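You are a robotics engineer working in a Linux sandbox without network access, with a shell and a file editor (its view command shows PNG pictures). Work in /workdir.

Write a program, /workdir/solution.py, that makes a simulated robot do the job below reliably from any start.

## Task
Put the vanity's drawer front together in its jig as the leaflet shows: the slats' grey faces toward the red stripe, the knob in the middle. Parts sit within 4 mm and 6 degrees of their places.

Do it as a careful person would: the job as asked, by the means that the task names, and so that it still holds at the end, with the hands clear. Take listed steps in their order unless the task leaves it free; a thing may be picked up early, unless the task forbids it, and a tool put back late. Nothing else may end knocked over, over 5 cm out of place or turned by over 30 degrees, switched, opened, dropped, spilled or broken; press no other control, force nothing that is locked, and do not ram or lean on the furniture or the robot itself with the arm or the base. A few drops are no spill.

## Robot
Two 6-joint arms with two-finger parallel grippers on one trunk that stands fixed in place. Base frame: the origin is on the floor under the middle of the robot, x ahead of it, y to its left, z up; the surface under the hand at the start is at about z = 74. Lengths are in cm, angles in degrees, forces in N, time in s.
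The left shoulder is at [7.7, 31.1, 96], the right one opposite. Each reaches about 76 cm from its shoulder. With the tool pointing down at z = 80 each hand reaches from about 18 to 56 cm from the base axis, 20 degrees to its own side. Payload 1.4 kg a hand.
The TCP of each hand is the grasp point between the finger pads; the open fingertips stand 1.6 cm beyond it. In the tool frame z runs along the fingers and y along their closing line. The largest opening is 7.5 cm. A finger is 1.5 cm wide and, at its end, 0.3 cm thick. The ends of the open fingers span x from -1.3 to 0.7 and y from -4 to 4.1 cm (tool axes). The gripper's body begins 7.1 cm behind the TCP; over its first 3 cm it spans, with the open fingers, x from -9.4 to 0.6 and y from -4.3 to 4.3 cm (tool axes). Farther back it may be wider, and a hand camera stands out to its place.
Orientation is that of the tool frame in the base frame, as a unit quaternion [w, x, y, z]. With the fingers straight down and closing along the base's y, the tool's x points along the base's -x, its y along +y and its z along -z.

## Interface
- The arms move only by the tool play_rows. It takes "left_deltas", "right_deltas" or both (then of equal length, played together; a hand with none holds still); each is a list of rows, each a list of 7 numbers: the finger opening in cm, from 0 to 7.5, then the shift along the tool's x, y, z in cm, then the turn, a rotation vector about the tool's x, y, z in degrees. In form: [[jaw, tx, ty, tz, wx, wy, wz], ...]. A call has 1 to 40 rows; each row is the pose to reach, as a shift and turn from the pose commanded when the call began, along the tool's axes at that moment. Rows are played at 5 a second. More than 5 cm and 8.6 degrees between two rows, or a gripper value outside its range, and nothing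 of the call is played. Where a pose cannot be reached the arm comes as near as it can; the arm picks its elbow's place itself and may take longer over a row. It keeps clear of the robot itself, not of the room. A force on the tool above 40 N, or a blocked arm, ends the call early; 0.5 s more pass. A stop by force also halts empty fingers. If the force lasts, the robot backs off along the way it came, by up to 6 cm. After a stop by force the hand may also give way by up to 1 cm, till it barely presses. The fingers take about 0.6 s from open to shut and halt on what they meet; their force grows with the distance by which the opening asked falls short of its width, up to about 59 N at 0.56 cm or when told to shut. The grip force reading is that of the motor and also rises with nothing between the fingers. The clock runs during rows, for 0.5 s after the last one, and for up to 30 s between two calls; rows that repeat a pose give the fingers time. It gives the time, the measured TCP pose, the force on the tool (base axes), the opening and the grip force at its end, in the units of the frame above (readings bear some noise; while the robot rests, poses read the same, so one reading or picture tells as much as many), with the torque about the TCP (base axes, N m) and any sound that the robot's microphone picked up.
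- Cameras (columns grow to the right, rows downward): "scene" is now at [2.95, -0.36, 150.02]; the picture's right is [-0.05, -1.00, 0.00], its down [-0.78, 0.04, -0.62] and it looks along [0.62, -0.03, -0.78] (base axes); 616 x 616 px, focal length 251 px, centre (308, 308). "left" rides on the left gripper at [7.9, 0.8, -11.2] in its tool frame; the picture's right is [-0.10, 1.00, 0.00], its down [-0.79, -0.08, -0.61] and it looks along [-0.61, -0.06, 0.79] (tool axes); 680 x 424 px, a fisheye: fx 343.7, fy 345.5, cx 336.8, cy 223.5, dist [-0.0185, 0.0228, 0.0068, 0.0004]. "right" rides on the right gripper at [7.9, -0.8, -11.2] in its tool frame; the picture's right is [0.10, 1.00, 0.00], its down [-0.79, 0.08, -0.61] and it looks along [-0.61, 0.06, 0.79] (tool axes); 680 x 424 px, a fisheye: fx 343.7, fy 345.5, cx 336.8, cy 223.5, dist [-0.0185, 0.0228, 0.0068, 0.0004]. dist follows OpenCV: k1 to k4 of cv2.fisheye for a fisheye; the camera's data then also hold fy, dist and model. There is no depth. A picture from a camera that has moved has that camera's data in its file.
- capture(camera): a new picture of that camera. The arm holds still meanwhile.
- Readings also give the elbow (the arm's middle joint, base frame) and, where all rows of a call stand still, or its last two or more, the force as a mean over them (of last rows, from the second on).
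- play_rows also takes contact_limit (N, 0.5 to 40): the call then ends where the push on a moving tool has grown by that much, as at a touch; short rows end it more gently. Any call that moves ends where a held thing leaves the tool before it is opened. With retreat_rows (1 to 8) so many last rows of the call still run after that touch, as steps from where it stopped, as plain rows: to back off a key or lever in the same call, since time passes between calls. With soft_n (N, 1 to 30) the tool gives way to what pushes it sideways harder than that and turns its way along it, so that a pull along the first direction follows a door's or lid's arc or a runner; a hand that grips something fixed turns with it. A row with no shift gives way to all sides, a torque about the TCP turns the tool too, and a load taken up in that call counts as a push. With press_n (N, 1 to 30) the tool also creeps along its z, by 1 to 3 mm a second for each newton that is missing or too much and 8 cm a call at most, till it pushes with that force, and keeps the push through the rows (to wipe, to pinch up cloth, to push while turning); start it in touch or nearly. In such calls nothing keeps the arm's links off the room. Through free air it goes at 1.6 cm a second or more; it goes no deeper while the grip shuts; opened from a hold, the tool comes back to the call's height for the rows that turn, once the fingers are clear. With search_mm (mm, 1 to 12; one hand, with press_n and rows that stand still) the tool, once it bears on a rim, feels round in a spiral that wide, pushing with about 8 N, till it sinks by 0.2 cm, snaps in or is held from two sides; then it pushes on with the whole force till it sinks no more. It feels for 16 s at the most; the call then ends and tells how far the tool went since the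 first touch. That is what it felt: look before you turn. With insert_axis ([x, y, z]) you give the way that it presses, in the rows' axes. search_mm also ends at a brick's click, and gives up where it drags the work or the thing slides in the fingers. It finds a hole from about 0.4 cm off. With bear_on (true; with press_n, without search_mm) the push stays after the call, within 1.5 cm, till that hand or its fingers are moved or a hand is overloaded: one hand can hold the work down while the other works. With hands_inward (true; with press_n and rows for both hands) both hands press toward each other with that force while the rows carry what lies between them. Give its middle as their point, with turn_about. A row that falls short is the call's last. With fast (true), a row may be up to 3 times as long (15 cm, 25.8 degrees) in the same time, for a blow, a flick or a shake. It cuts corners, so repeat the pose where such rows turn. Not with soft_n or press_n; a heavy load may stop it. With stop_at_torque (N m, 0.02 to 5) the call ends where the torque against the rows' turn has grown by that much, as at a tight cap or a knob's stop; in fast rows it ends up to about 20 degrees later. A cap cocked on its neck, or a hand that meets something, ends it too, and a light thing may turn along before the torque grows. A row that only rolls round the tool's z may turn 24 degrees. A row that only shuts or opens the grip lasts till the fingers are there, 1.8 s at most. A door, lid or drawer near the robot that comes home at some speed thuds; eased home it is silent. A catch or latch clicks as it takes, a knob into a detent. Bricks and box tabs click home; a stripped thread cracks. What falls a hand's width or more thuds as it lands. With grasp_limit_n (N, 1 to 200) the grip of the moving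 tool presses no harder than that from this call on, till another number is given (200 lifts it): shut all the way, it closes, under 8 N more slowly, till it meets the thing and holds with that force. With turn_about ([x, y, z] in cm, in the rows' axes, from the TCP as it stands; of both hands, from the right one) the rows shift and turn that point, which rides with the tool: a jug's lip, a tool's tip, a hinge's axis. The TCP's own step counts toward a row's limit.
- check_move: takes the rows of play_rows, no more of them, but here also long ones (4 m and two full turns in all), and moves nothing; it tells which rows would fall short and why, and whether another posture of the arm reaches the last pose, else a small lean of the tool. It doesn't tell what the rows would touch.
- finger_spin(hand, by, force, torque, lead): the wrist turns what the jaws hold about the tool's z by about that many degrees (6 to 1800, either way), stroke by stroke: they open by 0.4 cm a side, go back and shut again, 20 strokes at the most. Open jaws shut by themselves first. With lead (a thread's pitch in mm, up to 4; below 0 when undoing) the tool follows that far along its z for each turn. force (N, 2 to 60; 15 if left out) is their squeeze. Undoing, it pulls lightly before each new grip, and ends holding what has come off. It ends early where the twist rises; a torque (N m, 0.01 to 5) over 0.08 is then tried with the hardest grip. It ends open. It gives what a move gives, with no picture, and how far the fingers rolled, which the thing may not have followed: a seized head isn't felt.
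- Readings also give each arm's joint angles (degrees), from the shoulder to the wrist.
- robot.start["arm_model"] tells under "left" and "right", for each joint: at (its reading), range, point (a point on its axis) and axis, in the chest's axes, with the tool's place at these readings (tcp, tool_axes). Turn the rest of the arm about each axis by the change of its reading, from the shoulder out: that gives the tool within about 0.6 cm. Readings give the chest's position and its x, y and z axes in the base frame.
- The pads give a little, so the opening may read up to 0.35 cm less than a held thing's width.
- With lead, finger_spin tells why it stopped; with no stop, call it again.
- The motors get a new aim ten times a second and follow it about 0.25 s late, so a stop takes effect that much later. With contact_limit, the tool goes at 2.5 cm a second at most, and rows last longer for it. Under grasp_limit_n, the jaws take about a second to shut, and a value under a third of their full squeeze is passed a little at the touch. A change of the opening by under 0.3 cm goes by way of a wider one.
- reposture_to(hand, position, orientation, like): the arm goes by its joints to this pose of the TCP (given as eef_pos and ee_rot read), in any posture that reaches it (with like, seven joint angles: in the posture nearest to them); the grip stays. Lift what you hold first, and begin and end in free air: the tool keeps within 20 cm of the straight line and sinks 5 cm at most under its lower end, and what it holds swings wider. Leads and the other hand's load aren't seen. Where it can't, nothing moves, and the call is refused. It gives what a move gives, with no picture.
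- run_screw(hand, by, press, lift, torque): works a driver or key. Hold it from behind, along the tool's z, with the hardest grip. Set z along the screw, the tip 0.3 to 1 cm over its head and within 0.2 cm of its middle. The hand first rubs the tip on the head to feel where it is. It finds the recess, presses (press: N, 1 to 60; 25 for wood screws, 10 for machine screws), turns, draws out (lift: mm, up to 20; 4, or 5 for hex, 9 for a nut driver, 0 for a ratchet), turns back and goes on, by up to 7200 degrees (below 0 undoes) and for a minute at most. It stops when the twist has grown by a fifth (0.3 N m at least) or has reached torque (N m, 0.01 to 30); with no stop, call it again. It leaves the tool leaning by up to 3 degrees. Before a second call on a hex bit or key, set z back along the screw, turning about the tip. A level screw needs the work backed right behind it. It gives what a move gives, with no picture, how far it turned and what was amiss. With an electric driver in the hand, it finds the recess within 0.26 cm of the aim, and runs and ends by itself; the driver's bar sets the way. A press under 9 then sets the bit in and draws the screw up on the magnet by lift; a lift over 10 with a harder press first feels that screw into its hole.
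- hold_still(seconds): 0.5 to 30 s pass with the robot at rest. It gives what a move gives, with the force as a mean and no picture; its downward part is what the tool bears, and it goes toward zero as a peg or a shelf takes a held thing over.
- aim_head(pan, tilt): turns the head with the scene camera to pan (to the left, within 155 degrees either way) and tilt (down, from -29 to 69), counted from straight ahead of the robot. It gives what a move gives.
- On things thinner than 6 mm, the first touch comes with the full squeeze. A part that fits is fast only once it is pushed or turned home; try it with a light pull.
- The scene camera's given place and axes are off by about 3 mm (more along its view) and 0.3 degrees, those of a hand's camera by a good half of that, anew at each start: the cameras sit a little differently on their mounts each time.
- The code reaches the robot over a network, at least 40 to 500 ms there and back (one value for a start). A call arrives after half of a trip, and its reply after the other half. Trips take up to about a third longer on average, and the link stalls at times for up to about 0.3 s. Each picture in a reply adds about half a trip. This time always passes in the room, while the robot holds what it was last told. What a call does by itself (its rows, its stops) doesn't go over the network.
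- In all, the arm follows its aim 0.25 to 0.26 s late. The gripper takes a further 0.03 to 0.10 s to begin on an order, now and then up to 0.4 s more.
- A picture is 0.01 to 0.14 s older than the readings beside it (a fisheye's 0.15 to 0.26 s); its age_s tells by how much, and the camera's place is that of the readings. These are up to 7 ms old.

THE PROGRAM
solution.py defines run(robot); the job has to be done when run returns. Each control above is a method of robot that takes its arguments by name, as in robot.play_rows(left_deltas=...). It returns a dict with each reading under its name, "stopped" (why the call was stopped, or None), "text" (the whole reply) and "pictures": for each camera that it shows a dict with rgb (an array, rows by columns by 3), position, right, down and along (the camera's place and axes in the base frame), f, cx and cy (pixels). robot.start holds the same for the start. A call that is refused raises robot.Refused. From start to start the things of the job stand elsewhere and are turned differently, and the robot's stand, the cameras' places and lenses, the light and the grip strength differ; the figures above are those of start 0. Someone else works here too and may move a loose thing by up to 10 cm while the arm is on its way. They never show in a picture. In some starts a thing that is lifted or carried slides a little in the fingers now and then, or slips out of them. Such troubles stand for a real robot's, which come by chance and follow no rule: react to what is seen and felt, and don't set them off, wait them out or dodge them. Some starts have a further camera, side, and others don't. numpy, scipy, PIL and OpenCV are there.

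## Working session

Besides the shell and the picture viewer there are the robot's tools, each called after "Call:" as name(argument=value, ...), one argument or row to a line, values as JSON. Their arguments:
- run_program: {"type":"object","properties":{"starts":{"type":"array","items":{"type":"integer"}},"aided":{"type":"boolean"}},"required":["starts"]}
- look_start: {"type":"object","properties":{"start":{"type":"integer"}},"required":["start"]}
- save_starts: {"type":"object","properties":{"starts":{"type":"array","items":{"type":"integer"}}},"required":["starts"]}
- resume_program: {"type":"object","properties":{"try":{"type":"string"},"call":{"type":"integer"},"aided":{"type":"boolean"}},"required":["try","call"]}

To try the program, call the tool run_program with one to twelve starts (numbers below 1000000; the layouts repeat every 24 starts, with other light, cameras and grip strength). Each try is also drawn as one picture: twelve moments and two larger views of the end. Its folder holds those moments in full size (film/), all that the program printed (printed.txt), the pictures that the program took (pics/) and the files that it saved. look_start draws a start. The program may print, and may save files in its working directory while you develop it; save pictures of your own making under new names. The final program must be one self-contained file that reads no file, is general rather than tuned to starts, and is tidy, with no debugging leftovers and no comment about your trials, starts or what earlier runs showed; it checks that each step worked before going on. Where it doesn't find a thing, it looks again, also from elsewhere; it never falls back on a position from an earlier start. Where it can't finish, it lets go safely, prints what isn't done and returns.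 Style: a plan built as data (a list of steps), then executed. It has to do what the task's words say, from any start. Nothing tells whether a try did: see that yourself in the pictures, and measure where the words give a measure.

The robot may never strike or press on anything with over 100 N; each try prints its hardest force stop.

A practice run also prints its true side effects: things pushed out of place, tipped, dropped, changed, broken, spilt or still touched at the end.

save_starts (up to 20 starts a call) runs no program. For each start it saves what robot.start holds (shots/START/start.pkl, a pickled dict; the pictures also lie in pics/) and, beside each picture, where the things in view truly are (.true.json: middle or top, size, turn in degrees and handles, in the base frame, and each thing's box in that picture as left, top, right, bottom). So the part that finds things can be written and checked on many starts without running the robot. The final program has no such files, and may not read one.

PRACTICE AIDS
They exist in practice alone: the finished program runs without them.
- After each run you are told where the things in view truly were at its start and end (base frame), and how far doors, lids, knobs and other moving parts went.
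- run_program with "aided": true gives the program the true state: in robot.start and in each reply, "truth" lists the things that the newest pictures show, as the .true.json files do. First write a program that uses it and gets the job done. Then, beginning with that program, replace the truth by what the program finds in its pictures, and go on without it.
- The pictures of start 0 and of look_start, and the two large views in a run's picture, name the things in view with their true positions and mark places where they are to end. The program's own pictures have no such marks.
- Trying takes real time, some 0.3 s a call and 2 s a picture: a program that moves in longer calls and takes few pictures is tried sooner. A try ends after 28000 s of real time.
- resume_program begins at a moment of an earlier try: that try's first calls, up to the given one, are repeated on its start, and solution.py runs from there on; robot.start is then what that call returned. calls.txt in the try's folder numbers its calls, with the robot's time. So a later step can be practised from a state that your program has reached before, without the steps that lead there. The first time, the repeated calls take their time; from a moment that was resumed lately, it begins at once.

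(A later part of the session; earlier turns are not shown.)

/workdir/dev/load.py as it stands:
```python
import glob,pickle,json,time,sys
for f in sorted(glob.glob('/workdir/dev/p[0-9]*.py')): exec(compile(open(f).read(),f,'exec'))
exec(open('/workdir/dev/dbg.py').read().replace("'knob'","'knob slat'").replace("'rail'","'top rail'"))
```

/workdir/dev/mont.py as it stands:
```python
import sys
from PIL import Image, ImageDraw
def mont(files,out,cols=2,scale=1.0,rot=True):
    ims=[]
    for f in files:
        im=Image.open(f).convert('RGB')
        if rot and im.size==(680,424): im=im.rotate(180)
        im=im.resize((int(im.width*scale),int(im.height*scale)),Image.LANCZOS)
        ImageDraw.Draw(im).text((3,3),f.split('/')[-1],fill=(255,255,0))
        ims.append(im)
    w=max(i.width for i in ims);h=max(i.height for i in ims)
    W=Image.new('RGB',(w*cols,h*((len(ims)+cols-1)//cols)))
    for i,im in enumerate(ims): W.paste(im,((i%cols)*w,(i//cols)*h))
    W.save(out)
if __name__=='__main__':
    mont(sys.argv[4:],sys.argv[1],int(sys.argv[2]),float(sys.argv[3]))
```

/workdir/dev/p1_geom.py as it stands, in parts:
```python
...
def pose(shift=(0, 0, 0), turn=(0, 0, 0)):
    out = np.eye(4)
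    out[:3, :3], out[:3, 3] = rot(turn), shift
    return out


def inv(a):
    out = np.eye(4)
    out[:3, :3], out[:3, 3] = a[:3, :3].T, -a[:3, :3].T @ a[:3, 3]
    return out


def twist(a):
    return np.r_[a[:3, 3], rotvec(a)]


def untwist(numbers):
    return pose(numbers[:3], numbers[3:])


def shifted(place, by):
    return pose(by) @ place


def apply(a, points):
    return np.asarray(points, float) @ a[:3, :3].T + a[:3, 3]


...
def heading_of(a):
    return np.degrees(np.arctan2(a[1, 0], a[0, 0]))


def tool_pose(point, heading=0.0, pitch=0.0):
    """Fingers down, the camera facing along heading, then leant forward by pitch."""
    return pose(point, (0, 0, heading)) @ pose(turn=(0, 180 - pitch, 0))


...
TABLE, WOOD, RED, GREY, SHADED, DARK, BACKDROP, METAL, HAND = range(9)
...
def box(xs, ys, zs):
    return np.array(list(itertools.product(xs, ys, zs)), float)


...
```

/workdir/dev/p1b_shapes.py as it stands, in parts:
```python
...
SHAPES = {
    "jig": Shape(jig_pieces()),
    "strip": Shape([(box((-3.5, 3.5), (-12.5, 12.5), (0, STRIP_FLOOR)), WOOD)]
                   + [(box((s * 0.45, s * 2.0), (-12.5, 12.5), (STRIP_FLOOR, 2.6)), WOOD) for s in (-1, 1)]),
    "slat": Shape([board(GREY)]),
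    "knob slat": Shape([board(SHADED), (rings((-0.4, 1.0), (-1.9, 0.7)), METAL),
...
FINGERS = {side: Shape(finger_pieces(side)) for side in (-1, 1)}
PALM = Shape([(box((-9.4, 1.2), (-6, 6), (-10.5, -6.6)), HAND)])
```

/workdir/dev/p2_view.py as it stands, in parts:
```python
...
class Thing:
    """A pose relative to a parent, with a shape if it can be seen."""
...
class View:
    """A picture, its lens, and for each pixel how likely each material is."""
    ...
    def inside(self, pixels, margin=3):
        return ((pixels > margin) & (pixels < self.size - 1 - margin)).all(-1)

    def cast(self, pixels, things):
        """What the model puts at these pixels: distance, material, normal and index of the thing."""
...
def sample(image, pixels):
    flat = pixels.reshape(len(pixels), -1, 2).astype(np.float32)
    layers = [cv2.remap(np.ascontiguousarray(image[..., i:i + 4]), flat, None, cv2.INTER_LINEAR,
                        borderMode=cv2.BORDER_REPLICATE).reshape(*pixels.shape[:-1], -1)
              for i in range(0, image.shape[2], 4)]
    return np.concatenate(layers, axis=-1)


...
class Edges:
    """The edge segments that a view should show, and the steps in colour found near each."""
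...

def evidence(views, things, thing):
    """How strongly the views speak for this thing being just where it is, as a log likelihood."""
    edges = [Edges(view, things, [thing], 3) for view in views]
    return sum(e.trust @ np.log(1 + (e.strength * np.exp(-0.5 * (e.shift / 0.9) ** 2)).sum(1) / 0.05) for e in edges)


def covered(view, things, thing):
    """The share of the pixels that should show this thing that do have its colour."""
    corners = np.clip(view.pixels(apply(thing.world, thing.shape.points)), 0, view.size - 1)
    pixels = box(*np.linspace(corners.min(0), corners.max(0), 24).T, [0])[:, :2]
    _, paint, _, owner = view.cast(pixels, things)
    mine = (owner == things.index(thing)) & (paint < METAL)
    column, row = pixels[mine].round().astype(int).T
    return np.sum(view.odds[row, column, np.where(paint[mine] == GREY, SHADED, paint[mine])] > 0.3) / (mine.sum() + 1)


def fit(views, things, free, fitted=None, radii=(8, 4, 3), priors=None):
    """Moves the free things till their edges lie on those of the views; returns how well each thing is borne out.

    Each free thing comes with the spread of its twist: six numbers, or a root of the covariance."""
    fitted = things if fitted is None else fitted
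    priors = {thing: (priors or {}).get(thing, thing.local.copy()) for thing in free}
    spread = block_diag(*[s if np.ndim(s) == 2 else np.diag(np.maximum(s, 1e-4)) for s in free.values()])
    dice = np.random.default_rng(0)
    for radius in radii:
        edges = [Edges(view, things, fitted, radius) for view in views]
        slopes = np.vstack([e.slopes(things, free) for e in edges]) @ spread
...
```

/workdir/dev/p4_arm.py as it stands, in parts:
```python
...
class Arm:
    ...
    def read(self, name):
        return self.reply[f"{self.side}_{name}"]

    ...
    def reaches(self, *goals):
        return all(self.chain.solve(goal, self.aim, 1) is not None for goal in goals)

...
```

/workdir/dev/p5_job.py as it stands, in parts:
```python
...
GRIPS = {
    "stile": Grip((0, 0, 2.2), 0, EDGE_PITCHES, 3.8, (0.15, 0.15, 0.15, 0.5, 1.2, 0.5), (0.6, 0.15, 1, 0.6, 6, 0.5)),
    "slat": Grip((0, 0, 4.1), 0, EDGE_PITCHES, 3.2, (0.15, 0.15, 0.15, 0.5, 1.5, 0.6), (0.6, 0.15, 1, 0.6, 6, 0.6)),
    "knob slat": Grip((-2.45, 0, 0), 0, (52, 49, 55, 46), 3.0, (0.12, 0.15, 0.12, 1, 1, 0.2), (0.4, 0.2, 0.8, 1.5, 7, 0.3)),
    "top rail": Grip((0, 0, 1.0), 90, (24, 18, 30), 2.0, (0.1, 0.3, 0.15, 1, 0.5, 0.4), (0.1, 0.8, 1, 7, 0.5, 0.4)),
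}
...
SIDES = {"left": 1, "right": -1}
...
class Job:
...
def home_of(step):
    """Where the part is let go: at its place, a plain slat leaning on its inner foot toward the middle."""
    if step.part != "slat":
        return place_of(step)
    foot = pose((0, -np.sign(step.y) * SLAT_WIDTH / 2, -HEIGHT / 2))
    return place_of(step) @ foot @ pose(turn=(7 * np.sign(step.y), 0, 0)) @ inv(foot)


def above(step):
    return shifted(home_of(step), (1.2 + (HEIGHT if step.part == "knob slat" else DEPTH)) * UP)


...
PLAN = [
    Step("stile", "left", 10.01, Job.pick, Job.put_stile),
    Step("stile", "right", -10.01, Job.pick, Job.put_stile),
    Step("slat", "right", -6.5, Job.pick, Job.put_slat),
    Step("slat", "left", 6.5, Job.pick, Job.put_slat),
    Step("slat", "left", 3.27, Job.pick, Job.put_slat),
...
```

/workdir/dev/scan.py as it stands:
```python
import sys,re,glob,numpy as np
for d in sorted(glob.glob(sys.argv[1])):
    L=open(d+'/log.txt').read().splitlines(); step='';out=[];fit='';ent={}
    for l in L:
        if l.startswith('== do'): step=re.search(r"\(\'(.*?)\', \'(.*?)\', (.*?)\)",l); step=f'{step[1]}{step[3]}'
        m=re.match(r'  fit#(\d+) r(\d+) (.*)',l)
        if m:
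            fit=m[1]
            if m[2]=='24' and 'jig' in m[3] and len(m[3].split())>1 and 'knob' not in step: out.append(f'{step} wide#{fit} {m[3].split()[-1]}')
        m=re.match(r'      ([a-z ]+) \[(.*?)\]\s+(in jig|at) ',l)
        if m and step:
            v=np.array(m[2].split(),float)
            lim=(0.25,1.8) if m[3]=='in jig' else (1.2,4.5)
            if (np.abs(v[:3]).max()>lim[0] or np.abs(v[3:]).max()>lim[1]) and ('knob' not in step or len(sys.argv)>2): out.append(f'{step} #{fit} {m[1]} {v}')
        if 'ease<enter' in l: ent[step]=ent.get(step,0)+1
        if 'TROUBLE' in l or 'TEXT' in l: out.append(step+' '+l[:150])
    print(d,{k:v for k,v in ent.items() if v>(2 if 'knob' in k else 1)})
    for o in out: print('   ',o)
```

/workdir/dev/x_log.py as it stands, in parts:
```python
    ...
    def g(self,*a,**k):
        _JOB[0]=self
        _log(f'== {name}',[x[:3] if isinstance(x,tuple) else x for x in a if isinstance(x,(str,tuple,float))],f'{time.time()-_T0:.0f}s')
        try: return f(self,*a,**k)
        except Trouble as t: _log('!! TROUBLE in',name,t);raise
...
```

```bash
cd /workdir; python3 dev/mont.py v/a.png 2 0.8 runs/014_start57/fit_078a.jpg runs/014_start59/fit_055a.jpg runs/014_start60/fit_077a.jpg runs/014_start59/fit_056a.jpg; grep -B8 "fit#55 " runs/014_start59/log.txt | cut -c1-200;  grep  "strip \[" runs/014_start57/log.txt | cut -c1-200 | head -20
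```

```text
      covered stile 0.98
      covered stile 0.99
      covered slat 0.99
      covered slat 1.0
== do [('slat', 'left', 3.27)] 258s
== inspect [] 258s
 left go<rise n6 t226.4 at [49.58  7.75 91.23] err [-0.01 -0.27  0.21] F[0.8, -1.3, 0.7] w7.5 
   truth drsti [48.0, 5.0, 83.0] y0 t0 | plsla [48.0, 1.5, 82.9] y0 t0 | plsla [48.0, -11.5, 82.9] y0 t0 | drsti [48.0, -15.0, 83.0] y0 t0
  fit#55 r9 jig:0.91 strip:0.33
      strip [ 0.01  0.42  0.   -0.    0.   -3.62]  at [ 56.33 -28.98  74.    -0.     0.    -3.62]
      strip [-0.34  0.7   0.    0.    0.   -1.16]  at [49.36 21.65 74.    0.    0.   23.84]
      strip [-0.44  0.06  0.    0.   -0.    0.47]  at [49.34 21.72 74.    0.    0.   24.31]
      strip [ 0.01 -0.01 -0.    0.   -0.   -0.07]  at [49.35 21.71 74.    0.   -0.   24.24]
      strip [ 0.04 -0.08  0.   -0.    0.   -0.13]  at [49.42 21.65 74.    0.    0.   24.11]
      strip [ 0.01  0.02 -0.    0.   -0.    0.02]  at [49.42 21.67 74.    0.   -0.   24.13]
      strip [-0.39 -0.22 -0.   -0.   -0.   -2.25]  at [ 56.38 -29.22  74.    -0.    -0.    -3.62]
      strip [-0.02  0.01 -0.   -0.   -0.    0.05]  at [ 56.36 -29.21  74.    -0.    -0.    -3.57]
      strip [ 0.02  0.02  0.   -0.   -0.   -0.06]  at [ 56.39 -29.2   74.    -0.    -0.    -3.63]
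      strip [-0.03 -0.05  0.    0.   -0.   -0.19]  at [ 56.36 -29.25  74.    -0.    -0.    -3.82]
      strip [-0.45 -0.   -0.   -0.   -0.   -0.89]  at [ 56.36 -29.23  74.    -0.    -0.    -3.7 ]
      strip [ 0.    0.   -0.   -0.   -0.    0.07]  at [ 56.36 -29.22  74.    -0.    -0.    -3.63]
      strip [ 0.02  0.03 -0.   -0.    0.   -0.04]  at [ 56.38 -29.2   74.    -0.    -0.    -3.67]
      strip [ 0.02  0.13 -0.   -0.   -0.    0.04]  at [ 56.41 -29.06  74.    -0.    -0.    -3.63]
      strip [-0.45  0.04 -0.    0.   -0.   -0.03]  at [49.41 21.7  74.    0.   -0.   24.1 ]
      strip [-0.   -0.   -0.    0.   -0.    0.01]  at [49.4  21.7  74.    0.   -0.   24.11]
      strip [-0.01  0.01 -0.    0.    0.    0.03]  at [49.4  21.71 74.    0.   -0.   24.13]
      strip [ 0.05 -0.01  0.   -0.    0.   -0.03]  at [49.44 21.72 74.    0.   -0.   24.1 ]
      strip [-0.85  0.04 -0.   -0.    0.   -1.02]  at [49.48 21.75 74.    0.   -0.   25.33]
      strip [-0.12  0.   -0.    0.   -0.   -0.95]  at [49.37 21.7  74.    0.   -0.   24.38]
```

View /workdir/v/a.png

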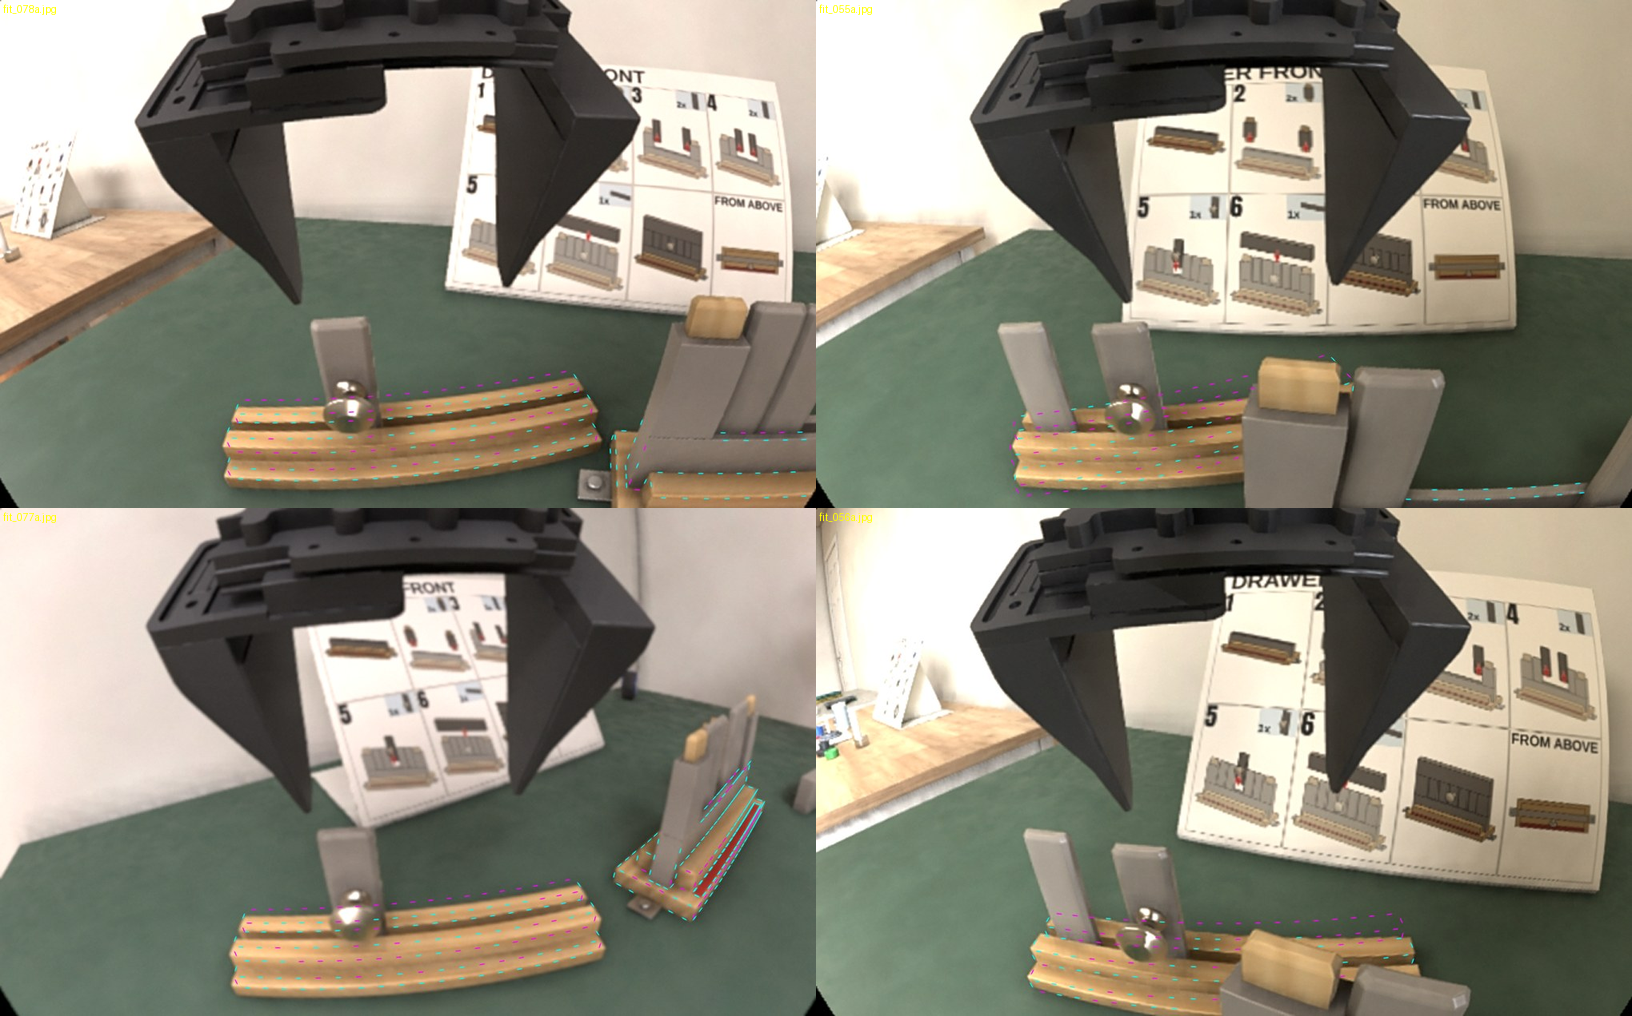

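```bash
cd /workdir; cat > dev/states.py <<'EOF'
ALL={**SHAPES,**FINGERS,'palm':PALM}
def load_state(f):
    d=pickle.load(open(f,'rb'))
    things=[Thing(ALL[k],P,name=k) for k,P in d['things']]
    views=[View({**v['pic'],'rgb':cv2.imdecode(v['pic']['rgb'],1)},Thing(local=v['cam']),[Thing(ALL[k],P) for k,P in v['blinds']]) for v in d['views']]
    return things,views,d
EOF
python3 - <<'EOF'
p='dev/p2_view.py'; s=open(p).read()
a=s.index('def evidence'); b=s.index('def covered')
s=s[:a]+'''def evidence(views, things, thing):
    """How strongly the views speak for this thing being just where it is: edges on its outline, none on its faces."""
    total = 0.0
    for view in views:
        edges = Edges(view, things, [thing], 3)
        total += edges.trust @ np.log(0.25 + (edges.strength * np.exp(-0.5 * (edges.shift / 0.9) ** 2)).sum(1) / 0.2)
        pixels, paint = face_pixels(view, things, thing, 3)
        steps = [sample(view.level[..., None], (pixels + d)[None]) - sample(view.level[..., None], (pixels - d)[None])
                 for d in 1.5 * np.eye(2)] if len(pixels) else np.zeros((2, 1, 0, 1))
        total -= 0.06 * np.sum((np.hypot(*steps)[0, :, 0] > 0.1) & (paint == GREY))
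    return total


def face_pixels(view, things, thing, step):
    """A grid of pixels that should show the thing, away from its edges, and their materials."""
    corners = np.clip(view.pixels(apply(thing.world, thing.shape.points)), 0, view.size - 1)
    columns, rows = (np.arange(low, high + 1, step) for low, high in zip(corners.min(0), corners.max(0)))
    pixels = box(columns, rows, [0])[:, :2]
    _, paint, normal, owner = view.cast(pixels, things)
    face = np.where(owner == things.index(thing), normal @ (1, 3, 7) + 20 * paint, -99).reshape(len(columns), -1)
    inner = (cv2.morphologyEx(face, cv2.MORPH_GRADIENT, np.ones((3, 3))) < 1e-6) & (face > -99)
    keep = inner.ravel() & (paint < METAL) & view.inside(pixels, 0)
    return pixels[keep], paint[keep]


'''+s[b:]
a=s.index('    corners = np.clip(view.pixels(apply(thing.world, thing.shape.points)), 0, view.size - 1)\n    pixels = box(*np'); b=s.index('def fit(')
s=s[:a]+'''    pixels, paint = face_pixels(view, things, thing, 4)
    column, row = pixels.round().astype(int).T
    return np.sum(view.odds[row, column, np.where(paint == GREY, SHADED, paint)] > 0.3) / (len(pixels) + 1)


'''+s[b:]
s+='''

def fit_held(views, things, part, play, slide):
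    """Fits a held part: it sits nearly as before, unless the views clearly say that it has slid."""
    before, guesses = part.local, []

    def guess(start, spread, radii, head_start):
        part.local = before @ untwist(start)
        support = fit(views, things, {part: spread}, [part], radii, {part: before})[part]
        guesses.append((evidence(views, things, part) + head_start, part.local, support))

    guess(np.zeros(6), play, (9, 4, 3), 4)
    for share in (0,) if guesses[0][2] > 0.85 else (0, -0.6, 0.6, -1.3, 1.3):
        guess(share * np.multiply(slide, (0, 0, 1, 0, 0, 0)), slide, (24, 10, 4), 0)
    _, part.local, support = max(guesses, key=lambda each: each[0])
    return support
'''
open(p,'w').write(s)
EOF
cat > dev/t_slide.py <<'EOF'
exec(open('/workdir/dev/load.py').read()); exec(open('/workdir/dev/states.py').read())
files=sorted(glob.glob('runs/014*/state_*watch.pkl'))
rng=np.random.default_rng(int(sys.argv[1])); rng.shuffle(files)
res={}
for f in files[:int(sys.argv[2])]:
    things,views,d=load_state(f); part=things[-1]; true=part.local.copy(); g=GRIPS[part.name]
    for mode in('firm','slid'):
        T=d['tool']
        a=rng.uniform(0,2*np.pi); r=rng.uniform(.4,1.5)
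        sh=np.array([np.cos(a)*r*(.45 if 'rail' not in part.name else 1),0,np.sin(a)*r]) if 'knob' not in part.name else np.array([np.cos(a)*.3,0,np.sin(a)*r*.5])
        H=pose(T[:3,3],(0,0,heading_of(true)+g.heading))
        sl=H@pose(sh,(0,rng.uniform(-8,8),0))@inv(H)
        part.local=sl@true if mode=='slid' else true@untwist(rng.normal(size=6)*g.play*.6)
        t=time.time(); s=fit_held(views,things,part,g.play,g.slide); t=time.time()-t
        e=twist(inv(true)@part.local)
        foot=np.linalg.norm(apply(part.local,(0,0,-4.9))-apply(true,(0,0,-4.9)))
        ok=foot<.3 and np.abs(e[3:]).max()<2.5
        res.setdefault((part.name,mode),[]).append((ok,t))
        if not ok: print(f[5:],part.name,mode,f'{s:.2f}',e,f'{foot:.2f}')
for k,v in sorted(res.items()): print(k,len(v),np.mean(v,0))
EOF
export OMP_NUM_THREADS=1; python3 dev/t_slide.py 1 60 > /tmp/a.txt & python3 dev/t_slide.py 2 60 > /tmp/b.txt; wait; cat /tmp/a.txt /tmp/b.txt
```

```text
014_start52/state_042_watch.pkl slat slid 0.94 [-0.2  -0.01  0.01  0.05 -2.65 -0.51] 0.03
014_start58/state_068_watch.pkl slat slid 0.78 [-0.06  0.   -0.34 -0.21 -4.65  0.89] 0.47
014_start61/state_067_watch.pkl slat slid 0.85 [-0.1   0.01  0.27 -0.1   2.51 -0.44] 0.41
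014_start58/state_082_watch.pkl slat slid 0.73 [ 0.02  0.   -0.41  0.28 -3.14 -0.17] 0.49
014_start58/state_071_watch.pkl slat slid 0.72 [ 0.19 -0.01 -0.75 -0.07 -4.61  0.3 ] 0.94
014_start55/state_050_watch.pkl slat slid 0.72 [ 0.25 -0.02 -0.64 -0.12 -2.67 -0.08] 0.79
014_start62/state_050_watch.pkl slat slid 0.88 [ 0.34 -0.04 -0.4   0.    0.82 -0.02] 0.48
014_start60/state_064_watch.pkl slat slid 0.66 [ 0.05 -0.   -1.44 -0.14 -0.02  0.  ] 1.44
014_start52/state_039_watch.pkl slat slid 0.72 [ 0.17  0.01 -0.6   0.37 -3.43  0.11] 0.75
014_start60/state_042_watch.pkl slat slid 0.90 [-0.05 -0.    0.14  0.11 -2.95 -0.4 ] 0.25
('knob slat', 'firm') 11 [1.   0.36]
('knob slat', 'slid') 11 [1.   0.69]
('slat', 'firm') 25 [1.   0.26]
('slat', 'slid') 25 [0.6  0.42]
('stile', 'firm') 13 [1.   0.18]
('stile', 'slid') 13 [1.   0.54]
('top rail', 'firm') 11 [1.   0.65]
('top rail', 'slid') 11 [1.   1.21]
014_start58/state_071_watch.pkl slat slid 0.78 [ 0.02 -0.    0.42  0.03  4.47 -0.42] 0.57
014_start54/state_050_watch.pkl slat slid 0.61 [ 0.32 -0.02 -0.82 -0.09 -3.5  -0.1 ] 1.02
014_start56/state_068_watch.pkl slat firm 0.93 [ 0.02 -0.    0.35  0.04  1.39 -0.22] 0.36
014_start54/state_067_watch.pkl slat slid 0.79 [ 1.23  0.07 -1.99 -0.08 -2.42  0.62] 2.45
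('knob slat', 'firm') 10 [1.  0.3]
('knob slat', 'slid') 10 [1.   0.76]
('slat', 'firm') 15 [0.93 0.24]
('slat', 'slid') 15 [0.8  0.49]
('stile', 'firm') 23 [1.   0.17]
('stile', 'slid') 23 [1.   0.47]
('top rail', 'firm') 12 [1.   0.68]
('top rail', 'slid') 12 [1.   1.26]
```

```bash
cd /workdir; cat > dev/t_reach5.py <<'EOF'
exec(open('/workdir/dev/load.py').read())
class R: pass
r=R(); r.start=pickle.load(open('shots/0/start.pkl','rb')); job=Job(r); J=pose((48,-5,74))
for step in PLAN:
    g=GRIPS[step.part]
    for side,s in SIDES.items():
        a=job.arms[side]; ok=[]
        for p in range(9,80,6):
            hold=tool_pose(g.point,-s*g.heading,p)
            ok.append(p if a.reaches(J@home_of(step)@hold,J@above(step)@hold,J@shifted(above(step),(-2.5,0,1.5))@hold) else '-')
        print(step.part,step.y,side,ok)
for side,s in SIDES.items(): print(side,job.arms[side].reaches(J@tool_pose((-11,16*s,25),-55*s,40)),job.arms[side].reaches(J@tool_pose((-12,6*s,20),-10*s,36)))
print(job.arms['left'].model.low,job.arms['left'].model.high)
EOF
python3 dev/t_reach5.py; python3 dev/scan.py 'runs/014*' | grep -v "wide#" | cut -c1-150 | head -50
```

```text
stile 10.01 left [9, 15, 21, 27, 33, 39, 45, 51, 57, 63, 69, 75]
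stile 10.01 right ['-', '-', '-', 27, 33, 39, 45, 51, 57, 63, 69, 75]
stile -10.01 left ['-', '-', '-', '-', '-', '-', '-', 51, 57, 63, 69, 75]
stile -10.01 right [9, 15, 21, 27, 33, 39, 45, 51, 57, 63, 69, 75]
slat -6.5 left ['-', '-', '-', '-', 33, 39, 45, 51, 57, 63, 69, 75]
slat -6.5 right [9, 15, 21, 27, 33, 39, 45, 51, 57, 63, 69, 75]
slat 6.5 left ['-', '-', 21, 27, 33, 39, 45, 51, 57, 63, 69, 75]
slat 6.5 right ['-', 15, 21, 27, 33, 39, 45, 51, 57, 63, 69, 75]
slat 3.27 left ['-', '-', '-', 27, 33, 39, 45, 51, 57, 63, 69, 75]
slat 3.27 right [9, 15, 21, 27, 33, 39, 45, 51, 57, 63, 69, 75]
slat -3.27 left ['-', '-', '-', 27, 33, 39, 45, 51, 57, 63, 69, 75]
slat -3.27 right ['-', 15, 21, 27, 33, 39, 45, 51, 57, 63, 69, 75]
knob slat 0.0 left ['-', '-', '-', 27, 33, 39, 45, 51, 57, 63, 69, 75]
knob slat 0.0 right ['-', 15, 21, 27, 33, 39, 45, 51, 57, 63, 69, 75]
top rail 0.0 left ['-', '-', '-', '-', 33, 39, 45, 51, 57, 63, 69, 75]
top rail 0.0 right ['-', 15, 21, 27, 33, 39, 45, 51, 57, 63, 69, 75]
left True True
right True True
[-148.  -88.    2.  -88.    2. -118.] [173. 118. 175.  88. 178. 118.]
runs/014_start52 {}
    slat3.27    TEXT ["left joints allow a turn about the tool's z of: [120.0, -120.0]", 'heard: thud', 'stopped in row 10 (left hand): the held thing
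    slat3.27 #63 knob slat [-0.03  0.02 -0.03  0.11 -4.61  0.01]
    slat3.27 #68 knob slat [-0.03  0.11 -0.03 -0.03 -4.61  0.  ]
    slat3.27 #73 knob slat [-0.03  0.12 -0.03  0.1  -4.59  0.01]
    slat3.27 !! TROUBLE in do no slat stands in the left strip
runs/014_start53 {}
runs/014_start54 {}
    slat-6.5 #39 slat [ 0.01 -0.   -0.09  0.61 -2.78 -0.01]
    slat6.5 #50 slat [ 0.09 -0.01 -0.21  0.23 -2.29  0.05]
    slat3.27 #64 slat [ 0.11 -0.01  0.25  0.1   1.87 -0.08]
    slat3.27 #68 slat [-0.   -0.47  0.03  0.49  0.1   0.02]
    slat-3.27 #76 slat [ 0.   -0.06 -0.07 -0.11 -2.37 -0.01]
    top rail0.0 #102 top rail [-0.03 -0.03 -0.3   0.43 -0.03  0.22]
    top rail0.0 #103 top rail [-0.04 -0.03 -0.31  0.47 -0.09  0.24]
runs/014_start55 {'top rail0.0': 8}
    stile-10.01 #22 strip [-0.03  0.27  0.    0.   -0.   -5.21]
    slat-6.5 #39 slat [-0.02 -0.01 -0.06  0.12 -1.84  0.04]
    slat6.5 #49 slat [ 0.05 -0.01 -0.16 -0.13 -2.58  0.01]
    slat6.5 #50 slat [ 0.08 -0.01 -0.18 -0.13 -2.53  0.01]
    slat6.5 #54 slat [-0.   -0.35 -0.01  0.48 -0.05 -0.  ]
    slat6.5 #55 slat [ 0.01 -0.7   0.1   0.13  0.46  0.01]
    slat3.27 #66 slat [ 0.01 -0.    0.28  0.01  2.36 -0.01]
    slat-3.27 #74 slat [ 0.03  0.01 -0.13  0.11 -2.7   0.03]
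runs/014_start56 {}
    slat-6.5 #41 slat [ 0.08 -0.04 -0.02 -0.32 -2.3   0.01]
    slat-6.5 #42 slat [ 0.04 -0.04  0.01 -0.4  -2.64 -0.  ]
    slat6.5 #52 slat [ 0.06  0.02 -0.11 -0.18 -2.1   0.03]
    slat6.5 #53 slat [ 0.08  0.02 -0.13 -0.21 -2.09  0.03]
    slat6.5 #57 slat [ 0.   -0.51 -0.02 -0.01  0.01  0.  ]
    slat3.27 #68 slat [-0.05 -0.    0.36  0.09  1.55 -0.08]
    top rail0.0 !! TROUBLE in do the right arm does not reach [ 18. -37.  91.]
runs/014_start57 {}
    stile10.01 #13 stile [ 0.03  0.31  0.01 -0.81 -0.31  0.06]
    stile10.01 #14 stile [-0.03  0.31  0.03 -1.05 -1.01  0.04]
    slat3.27 #64 slat [ 0.05  0.    0.02 -0.18 -2.25 -0.  ]
    slat3.27 #65 slat [-0.   -0.38 -0.02  0.16  0.02  0.01]
    knob slat0.0 !! TROUBLE in inspect the strip was not found where it had been
    knob slat0.0 !! TROUBLE in inspect the strip was not found where it had been
runs/014_start58 {}
    slat-6.5 #42 slat [-0.05 -0.01  0.06  0.34 -2.05  0.02]
    slat-6.5 #43 slat [ 0.    0.5  -0.02 -0.34  0.2   0.01]
    slat6.5 #45 strip [ 0.26  0.01 -0.   -0.   -0.    4.62]
    slat3.27 #71 slat [-0.01 -0.    0.43  0.03  4.69  0.01]
runs/014_start59 {'knob slat0.0': 3}
    slat-6.5 #33 strip [-0.03  0.04  0.    0.   -0.   -4.76]
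    slat6.5 #44 strip [-0.6   0.14 -0.   -0.    0.   -9.28]
    slat3.27 !! TROUBLE in inspect the strip was not found where it had been
    slat3.27 #59 strip [-0.46 -0.52  0.    0.    0.   -7.64]
    slat3.27 !! TROUBLE in inspect the strip was not found where it had been
```

```bash
cd /workdir; ls; ls dev; wc -l dev/*.py; cat dev/p1_geom.py dev/p1b_shapes.py
```

```text
dev
pics
runs
shots
solution.py
start0
v
G.json
build.py
calfit31.pkl
calfit44.pkl
calfit47.pkl
calib.py
cams.pkl
corr.py
dbg.py
ex_base.py
kin.py
layouts.pkl
load.py
mont.py
old1
p1_geom.py
p1b_shapes.py
p2_view.py
p3_find.py
p4_arm.py
p5_job.py
resid.py
scan.py
shapes_par.py
show.sh
states.py
t_cal.py
t_cal2.py
t_cal3.py
t_ekf.py
t_find.py
t_knob.py
t_reach.py
t_reach2.py
t_reach3.py
t_reach4.py
t_reach5.py
t_slide.py
x_cal.py
x_fric.py
x_log.py
     7 dev/build.py
    78 dev/calib.py
    11 dev/corr.py
    25 dev/dbg.py
    44 dev/ex_base.py
    32 dev/kin.py
     3 dev/load.py
    16 dev/mont.py
   125 dev/p1_geom.py
    44 dev/p1b_shapes.py
   298 dev/p2_view.py
   104 dev/p3_find.py
   225 dev/p4_arm.py
   455 dev/p5_job.py
    25 dev/resid.py
    18 dev/scan.py
    20 dev/shapes_par.py
     6 dev/states.py
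    28 dev/t_cal.py
    32 dev/t_cal2.py
    22 dev/t_cal3.py
    22 dev/t_ekf.py
    19 dev/t_find.py
    21 dev/t_knob.py
    32 dev/t_reach.py
    32 dev/t_reach2.py
    17 dev/t_reach3.py
    14 dev/t_reach4.py
    13 dev/t_reach5.py
    20 dev/t_slide.py
    31 dev/x_cal.py
    26 dev/x_fric.py
   100 dev/x_log.py
  1965 total
import copy
import itertools
from collections import namedtuple

import cv2
import numpy as np
from scipy.linalg import block_diag
from scipy.spatial import ConvexHull
from scipy.spatial.transform import Rotation

# ---------------------------------------------------------------- poses
# A pose is a 4 x 4 matrix. Lengths are in cm and angles in degrees. A twist is
# a shift and a rotation vector, both along the axes of the pose that it moves.


def rot(vector):
    return cv2.Rodrigues(np.radians(np.asarray(vector, float)))[0]


def rotvec(matrix):
    return Rotation.from_matrix(matrix[:3, :3]).as_rotvec(degrees=True)


def pose(shift=(0, 0, 0), turn=(0, 0, 0)):
    out = np.eye(4)
    out[:3, :3], out[:3, 3] = rot(turn), shift
    return out


def inv(a):
    out = np.eye(4)
    out[:3, :3], out[:3, 3] = a[:3, :3].T, -a[:3, :3].T @ a[:3, 3]
    return out


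def twist(a):
    return np.r_[a[:3, 3], rotvec(a)]


def untwist(numbers):
    return pose(numbers[:3], numbers[3:])


def shifted(place, by):
    return pose(by) @ place


def apply(a, points):
    return np.asarray(points, float) @ a[:3, :3].T + a[:3, 3]


def unit(v):
    return v / np.maximum(np.linalg.norm(v, axis=-1, keepdims=True), 1e-9)


def heading_of(a):
    return np.degrees(np.arctan2(a[1, 0], a[0, 0]))


def tool_pose(point, heading=0.0, pitch=0.0):
    """Fingers down, the camera facing along heading, then leant forward by pitch."""
    return pose(point, (0, 0, heading)) @ pose(turn=(0, 180 - pitch, 0))


# ---------------------------------------------------------------- shapes
# Every thing has x across it (its front is at -x), y along it and z up.

TABLE, WOOD, RED, GREY, SHADED, DARK, BACKDROP, METAL, HAND = range(9)


class Shape:
    """Convex pieces, with their edges cut into short segments."""

    def __init__(self, pieces, step=1.3):
        self.corners = [np.asarray(points, float) for points, _ in pieces]
        planes, paints, ends, normals, self.first = [], [], [], [], []
        for points, (_, paint) in zip(self.corners, pieces):
            hull = ConvexHull(points).equations
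            faces = hull[np.unique(hull.round(5) + 0.0, axis=0, return_index=True)[1]]
            self.first.append(len(planes))
            planes += list(faces)
            paints += [paint(face[:3]) if callable(paint) else paint for face in faces]
            on_face = np.abs(points @ faces[:, :3].T + faces[:, 3]) < 1e-4
            for i, j in itertools.combinations(range(len(points)), 2):
                shared = np.flatnonzero(on_face[i] & on_face[j])
                length = np.linalg.norm(points[i] - points[j])
                if len(shared) == 2 and length > 0.38 and paints[-1] < METAL:
                    cuts = np.linspace(points[i], points[j], max(round(length / step), 3 if length > 2.5 else 1) + 1)
                    ends += list(zip(cuts[:-1], cuts[1:]))
                    normals += [faces[shared, :3]] * (len(cuts) - 1)
        self.planes, self.paints = np.array(planes), np.array(paints)
        self.ends, self.normals = np.reshape(ends, (-1, 2, 3)), np.reshape(normals, (-1, 2, 3))
        self.points = np.vstack(self.corners)
        self.low, self.high = self.points.min(0), self.points.max(0)

    def cast(self, origin, rays):
        """How far each ray runs before it meets the shape, and the face that it meets."""
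        reach, face = np.full(len(rays), np.inf), np.zeros(len(rays), int)
        with np.errstate(divide="ignore", invalid="ignore"):
            slabs = (np.array([self.low, self.high])[:, None] - origin) / rays
            near = np.flatnonzero(slabs.min(0).max(1) <= slabs.max(0).min(1))
            slope = rays[near] @ self.planes[:, :3].T
            run = -(self.planes[:, :3] @ origin + self.planes[:, 3]) / slope
        entering, leaving = np.where(slope < 0, run, -np.inf), np.where(slope >= 0, run, np.inf)
        for a, b in zip(self.first, self.first[1:] + [len(self.planes)]):
            enter = entering[:, a:b].max(1)
            hit = (enter < leaving[:, a:b].min(1)) & (enter > 0) & (enter < reach[near])
            reach[near[hit]] = enter[hit]
            face[near[hit]] = a + entering[hit, a:b].argmax(1)
        return reach, face


def box(xs, ys, zs):
    return np.array(list(itertools.product(xs, ys, zs)), float)


def bevelled(thickness, width, height, bevel):
    half = np.array([thickness, width, height]) / 2
    return np.vstack([box(*[(-h, h) for h in half - bevel * (1 - axis)]) for axis in np.eye(3)])


def rings(*sections):
    """Points of a round piece about the x axis; each section is (x, radius)."""
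    angles = np.arange(10) * np.pi / 5
    return np.array([(x, radius * np.cos(a), radius * np.sin(a)) for x, radius in sections for a in angles])


HEIGHT, SLAT_WIDTH, RAIL_HEIGHT = 9.8, 3.2, 4.5
STRIP_FLOOR, RAIL_TOP, GROOVE_FLOOR = 1.2, 5.93, 4.03


def jig_pieces():
    """The jig with the bottom rail in it: base, stripe, groove floor, cleats, walls, ends, webs and tabs."""
    base, top = 1.43, RAIL_TOP
    pieces = [(box((-4, 4.05), (-12.5, 12.5), (0, base)), WOOD),
              (box((-3.78, -2.93), (-11, 11), (base, base + 0.02)), RED),
              (box((-0.42, 0.42), (-11.46, 11.46), (base, GROOVE_FLOOR)), DARK)]
    for s in (-1, 1):
        pieces += [(box((s * 1.04, s * 2.87), (-11, 11), (base, 3.19)), WOOD),
                   (box((s * 0.42, s * 1.02), (-11.9, 11.9), (base, top)), lambda n, s=s: DARK if n[0] * s < -0.9 else GREY),
                   (box((-0.42, 0.42), (s * 11.46, s * 11.9), (base, top)), lambda n, s=s: DARK if n[1] * s < -0.9 else GREY),
                   (box((-0.42, 0.42), (s * 8.12, s * 8.57), (base, top)), lambda n: GREY if n[2] > 0.5 else DARK),
                   (box((-1.2, 1.2), (s * 12.5, s * 15), (0, 0.3)), METAL)]
    return pieces


def finger_pieces(side):
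    """A finger with some margin, from its inner face outward; it only serves to tell what is hidden."""
    sections = [(1.6, -0.7, 0.9, 0.35), (-1.75, -3.9, 1.05, 0.8), (-3.5, -5.7, 1.1, 1.5), (-7.3, -5.7, 1.2, 2.7)]
    slices = [box((near, far), (-0.08 * side, thick * side), (z,)) for z, near, far, thick in sections]
    return [(np.vstack(pair), HAND) for pair in zip(slices, slices[1:])]


def board(face):
    return bevelled(0.8, SLAT_WIDTH, HEIGHT, 0.16), lambda n: WOOD if n[0] > 0.9 else face


SHAPES = {
    "jig": Shape(jig_pieces()),
    "strip": Shape([(box((-3.5, 3.5), (-12.5, 12.5), (0, STRIP_FLOOR)), WOOD)]
                   + [(box((s * 0.45, s * 2.0), (-12.5, 12.5), (STRIP_FLOOR, 2.6)), WOOD) for s in (-1, 1)]),
    "slat": Shape([board(GREY)]),
    "knob slat": Shape([board(SHADED), (rings((-0.4, 1.0), (-1.9, 0.7)), METAL),
                        (rings((-1.8, 0.9), (-2.1, 1.55), (-2.6, 1.6), (-3.25, 0.8)), METAL)]),
    "stile": Shape([(box((-1, 1), (-1.9, 1.9), (-3, 3)), GREY), (bevelled(0.84, 2.86, HEIGHT, 0.16), WOOD)]),
    "top rail": Shape([(box((-1, 1), (-11.9, 11.9), (-RAIL_HEIGHT / 2, RAIL_HEIGHT / 2)), GREY)]),
}
FINGERS = {side: Shape(finger_pieces(side)) for side in (-1, 1)}
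PALM = Shape([(box((-9.4, 1.2), (-6, 6), (-10.5, -6.6)), HAND)])
```

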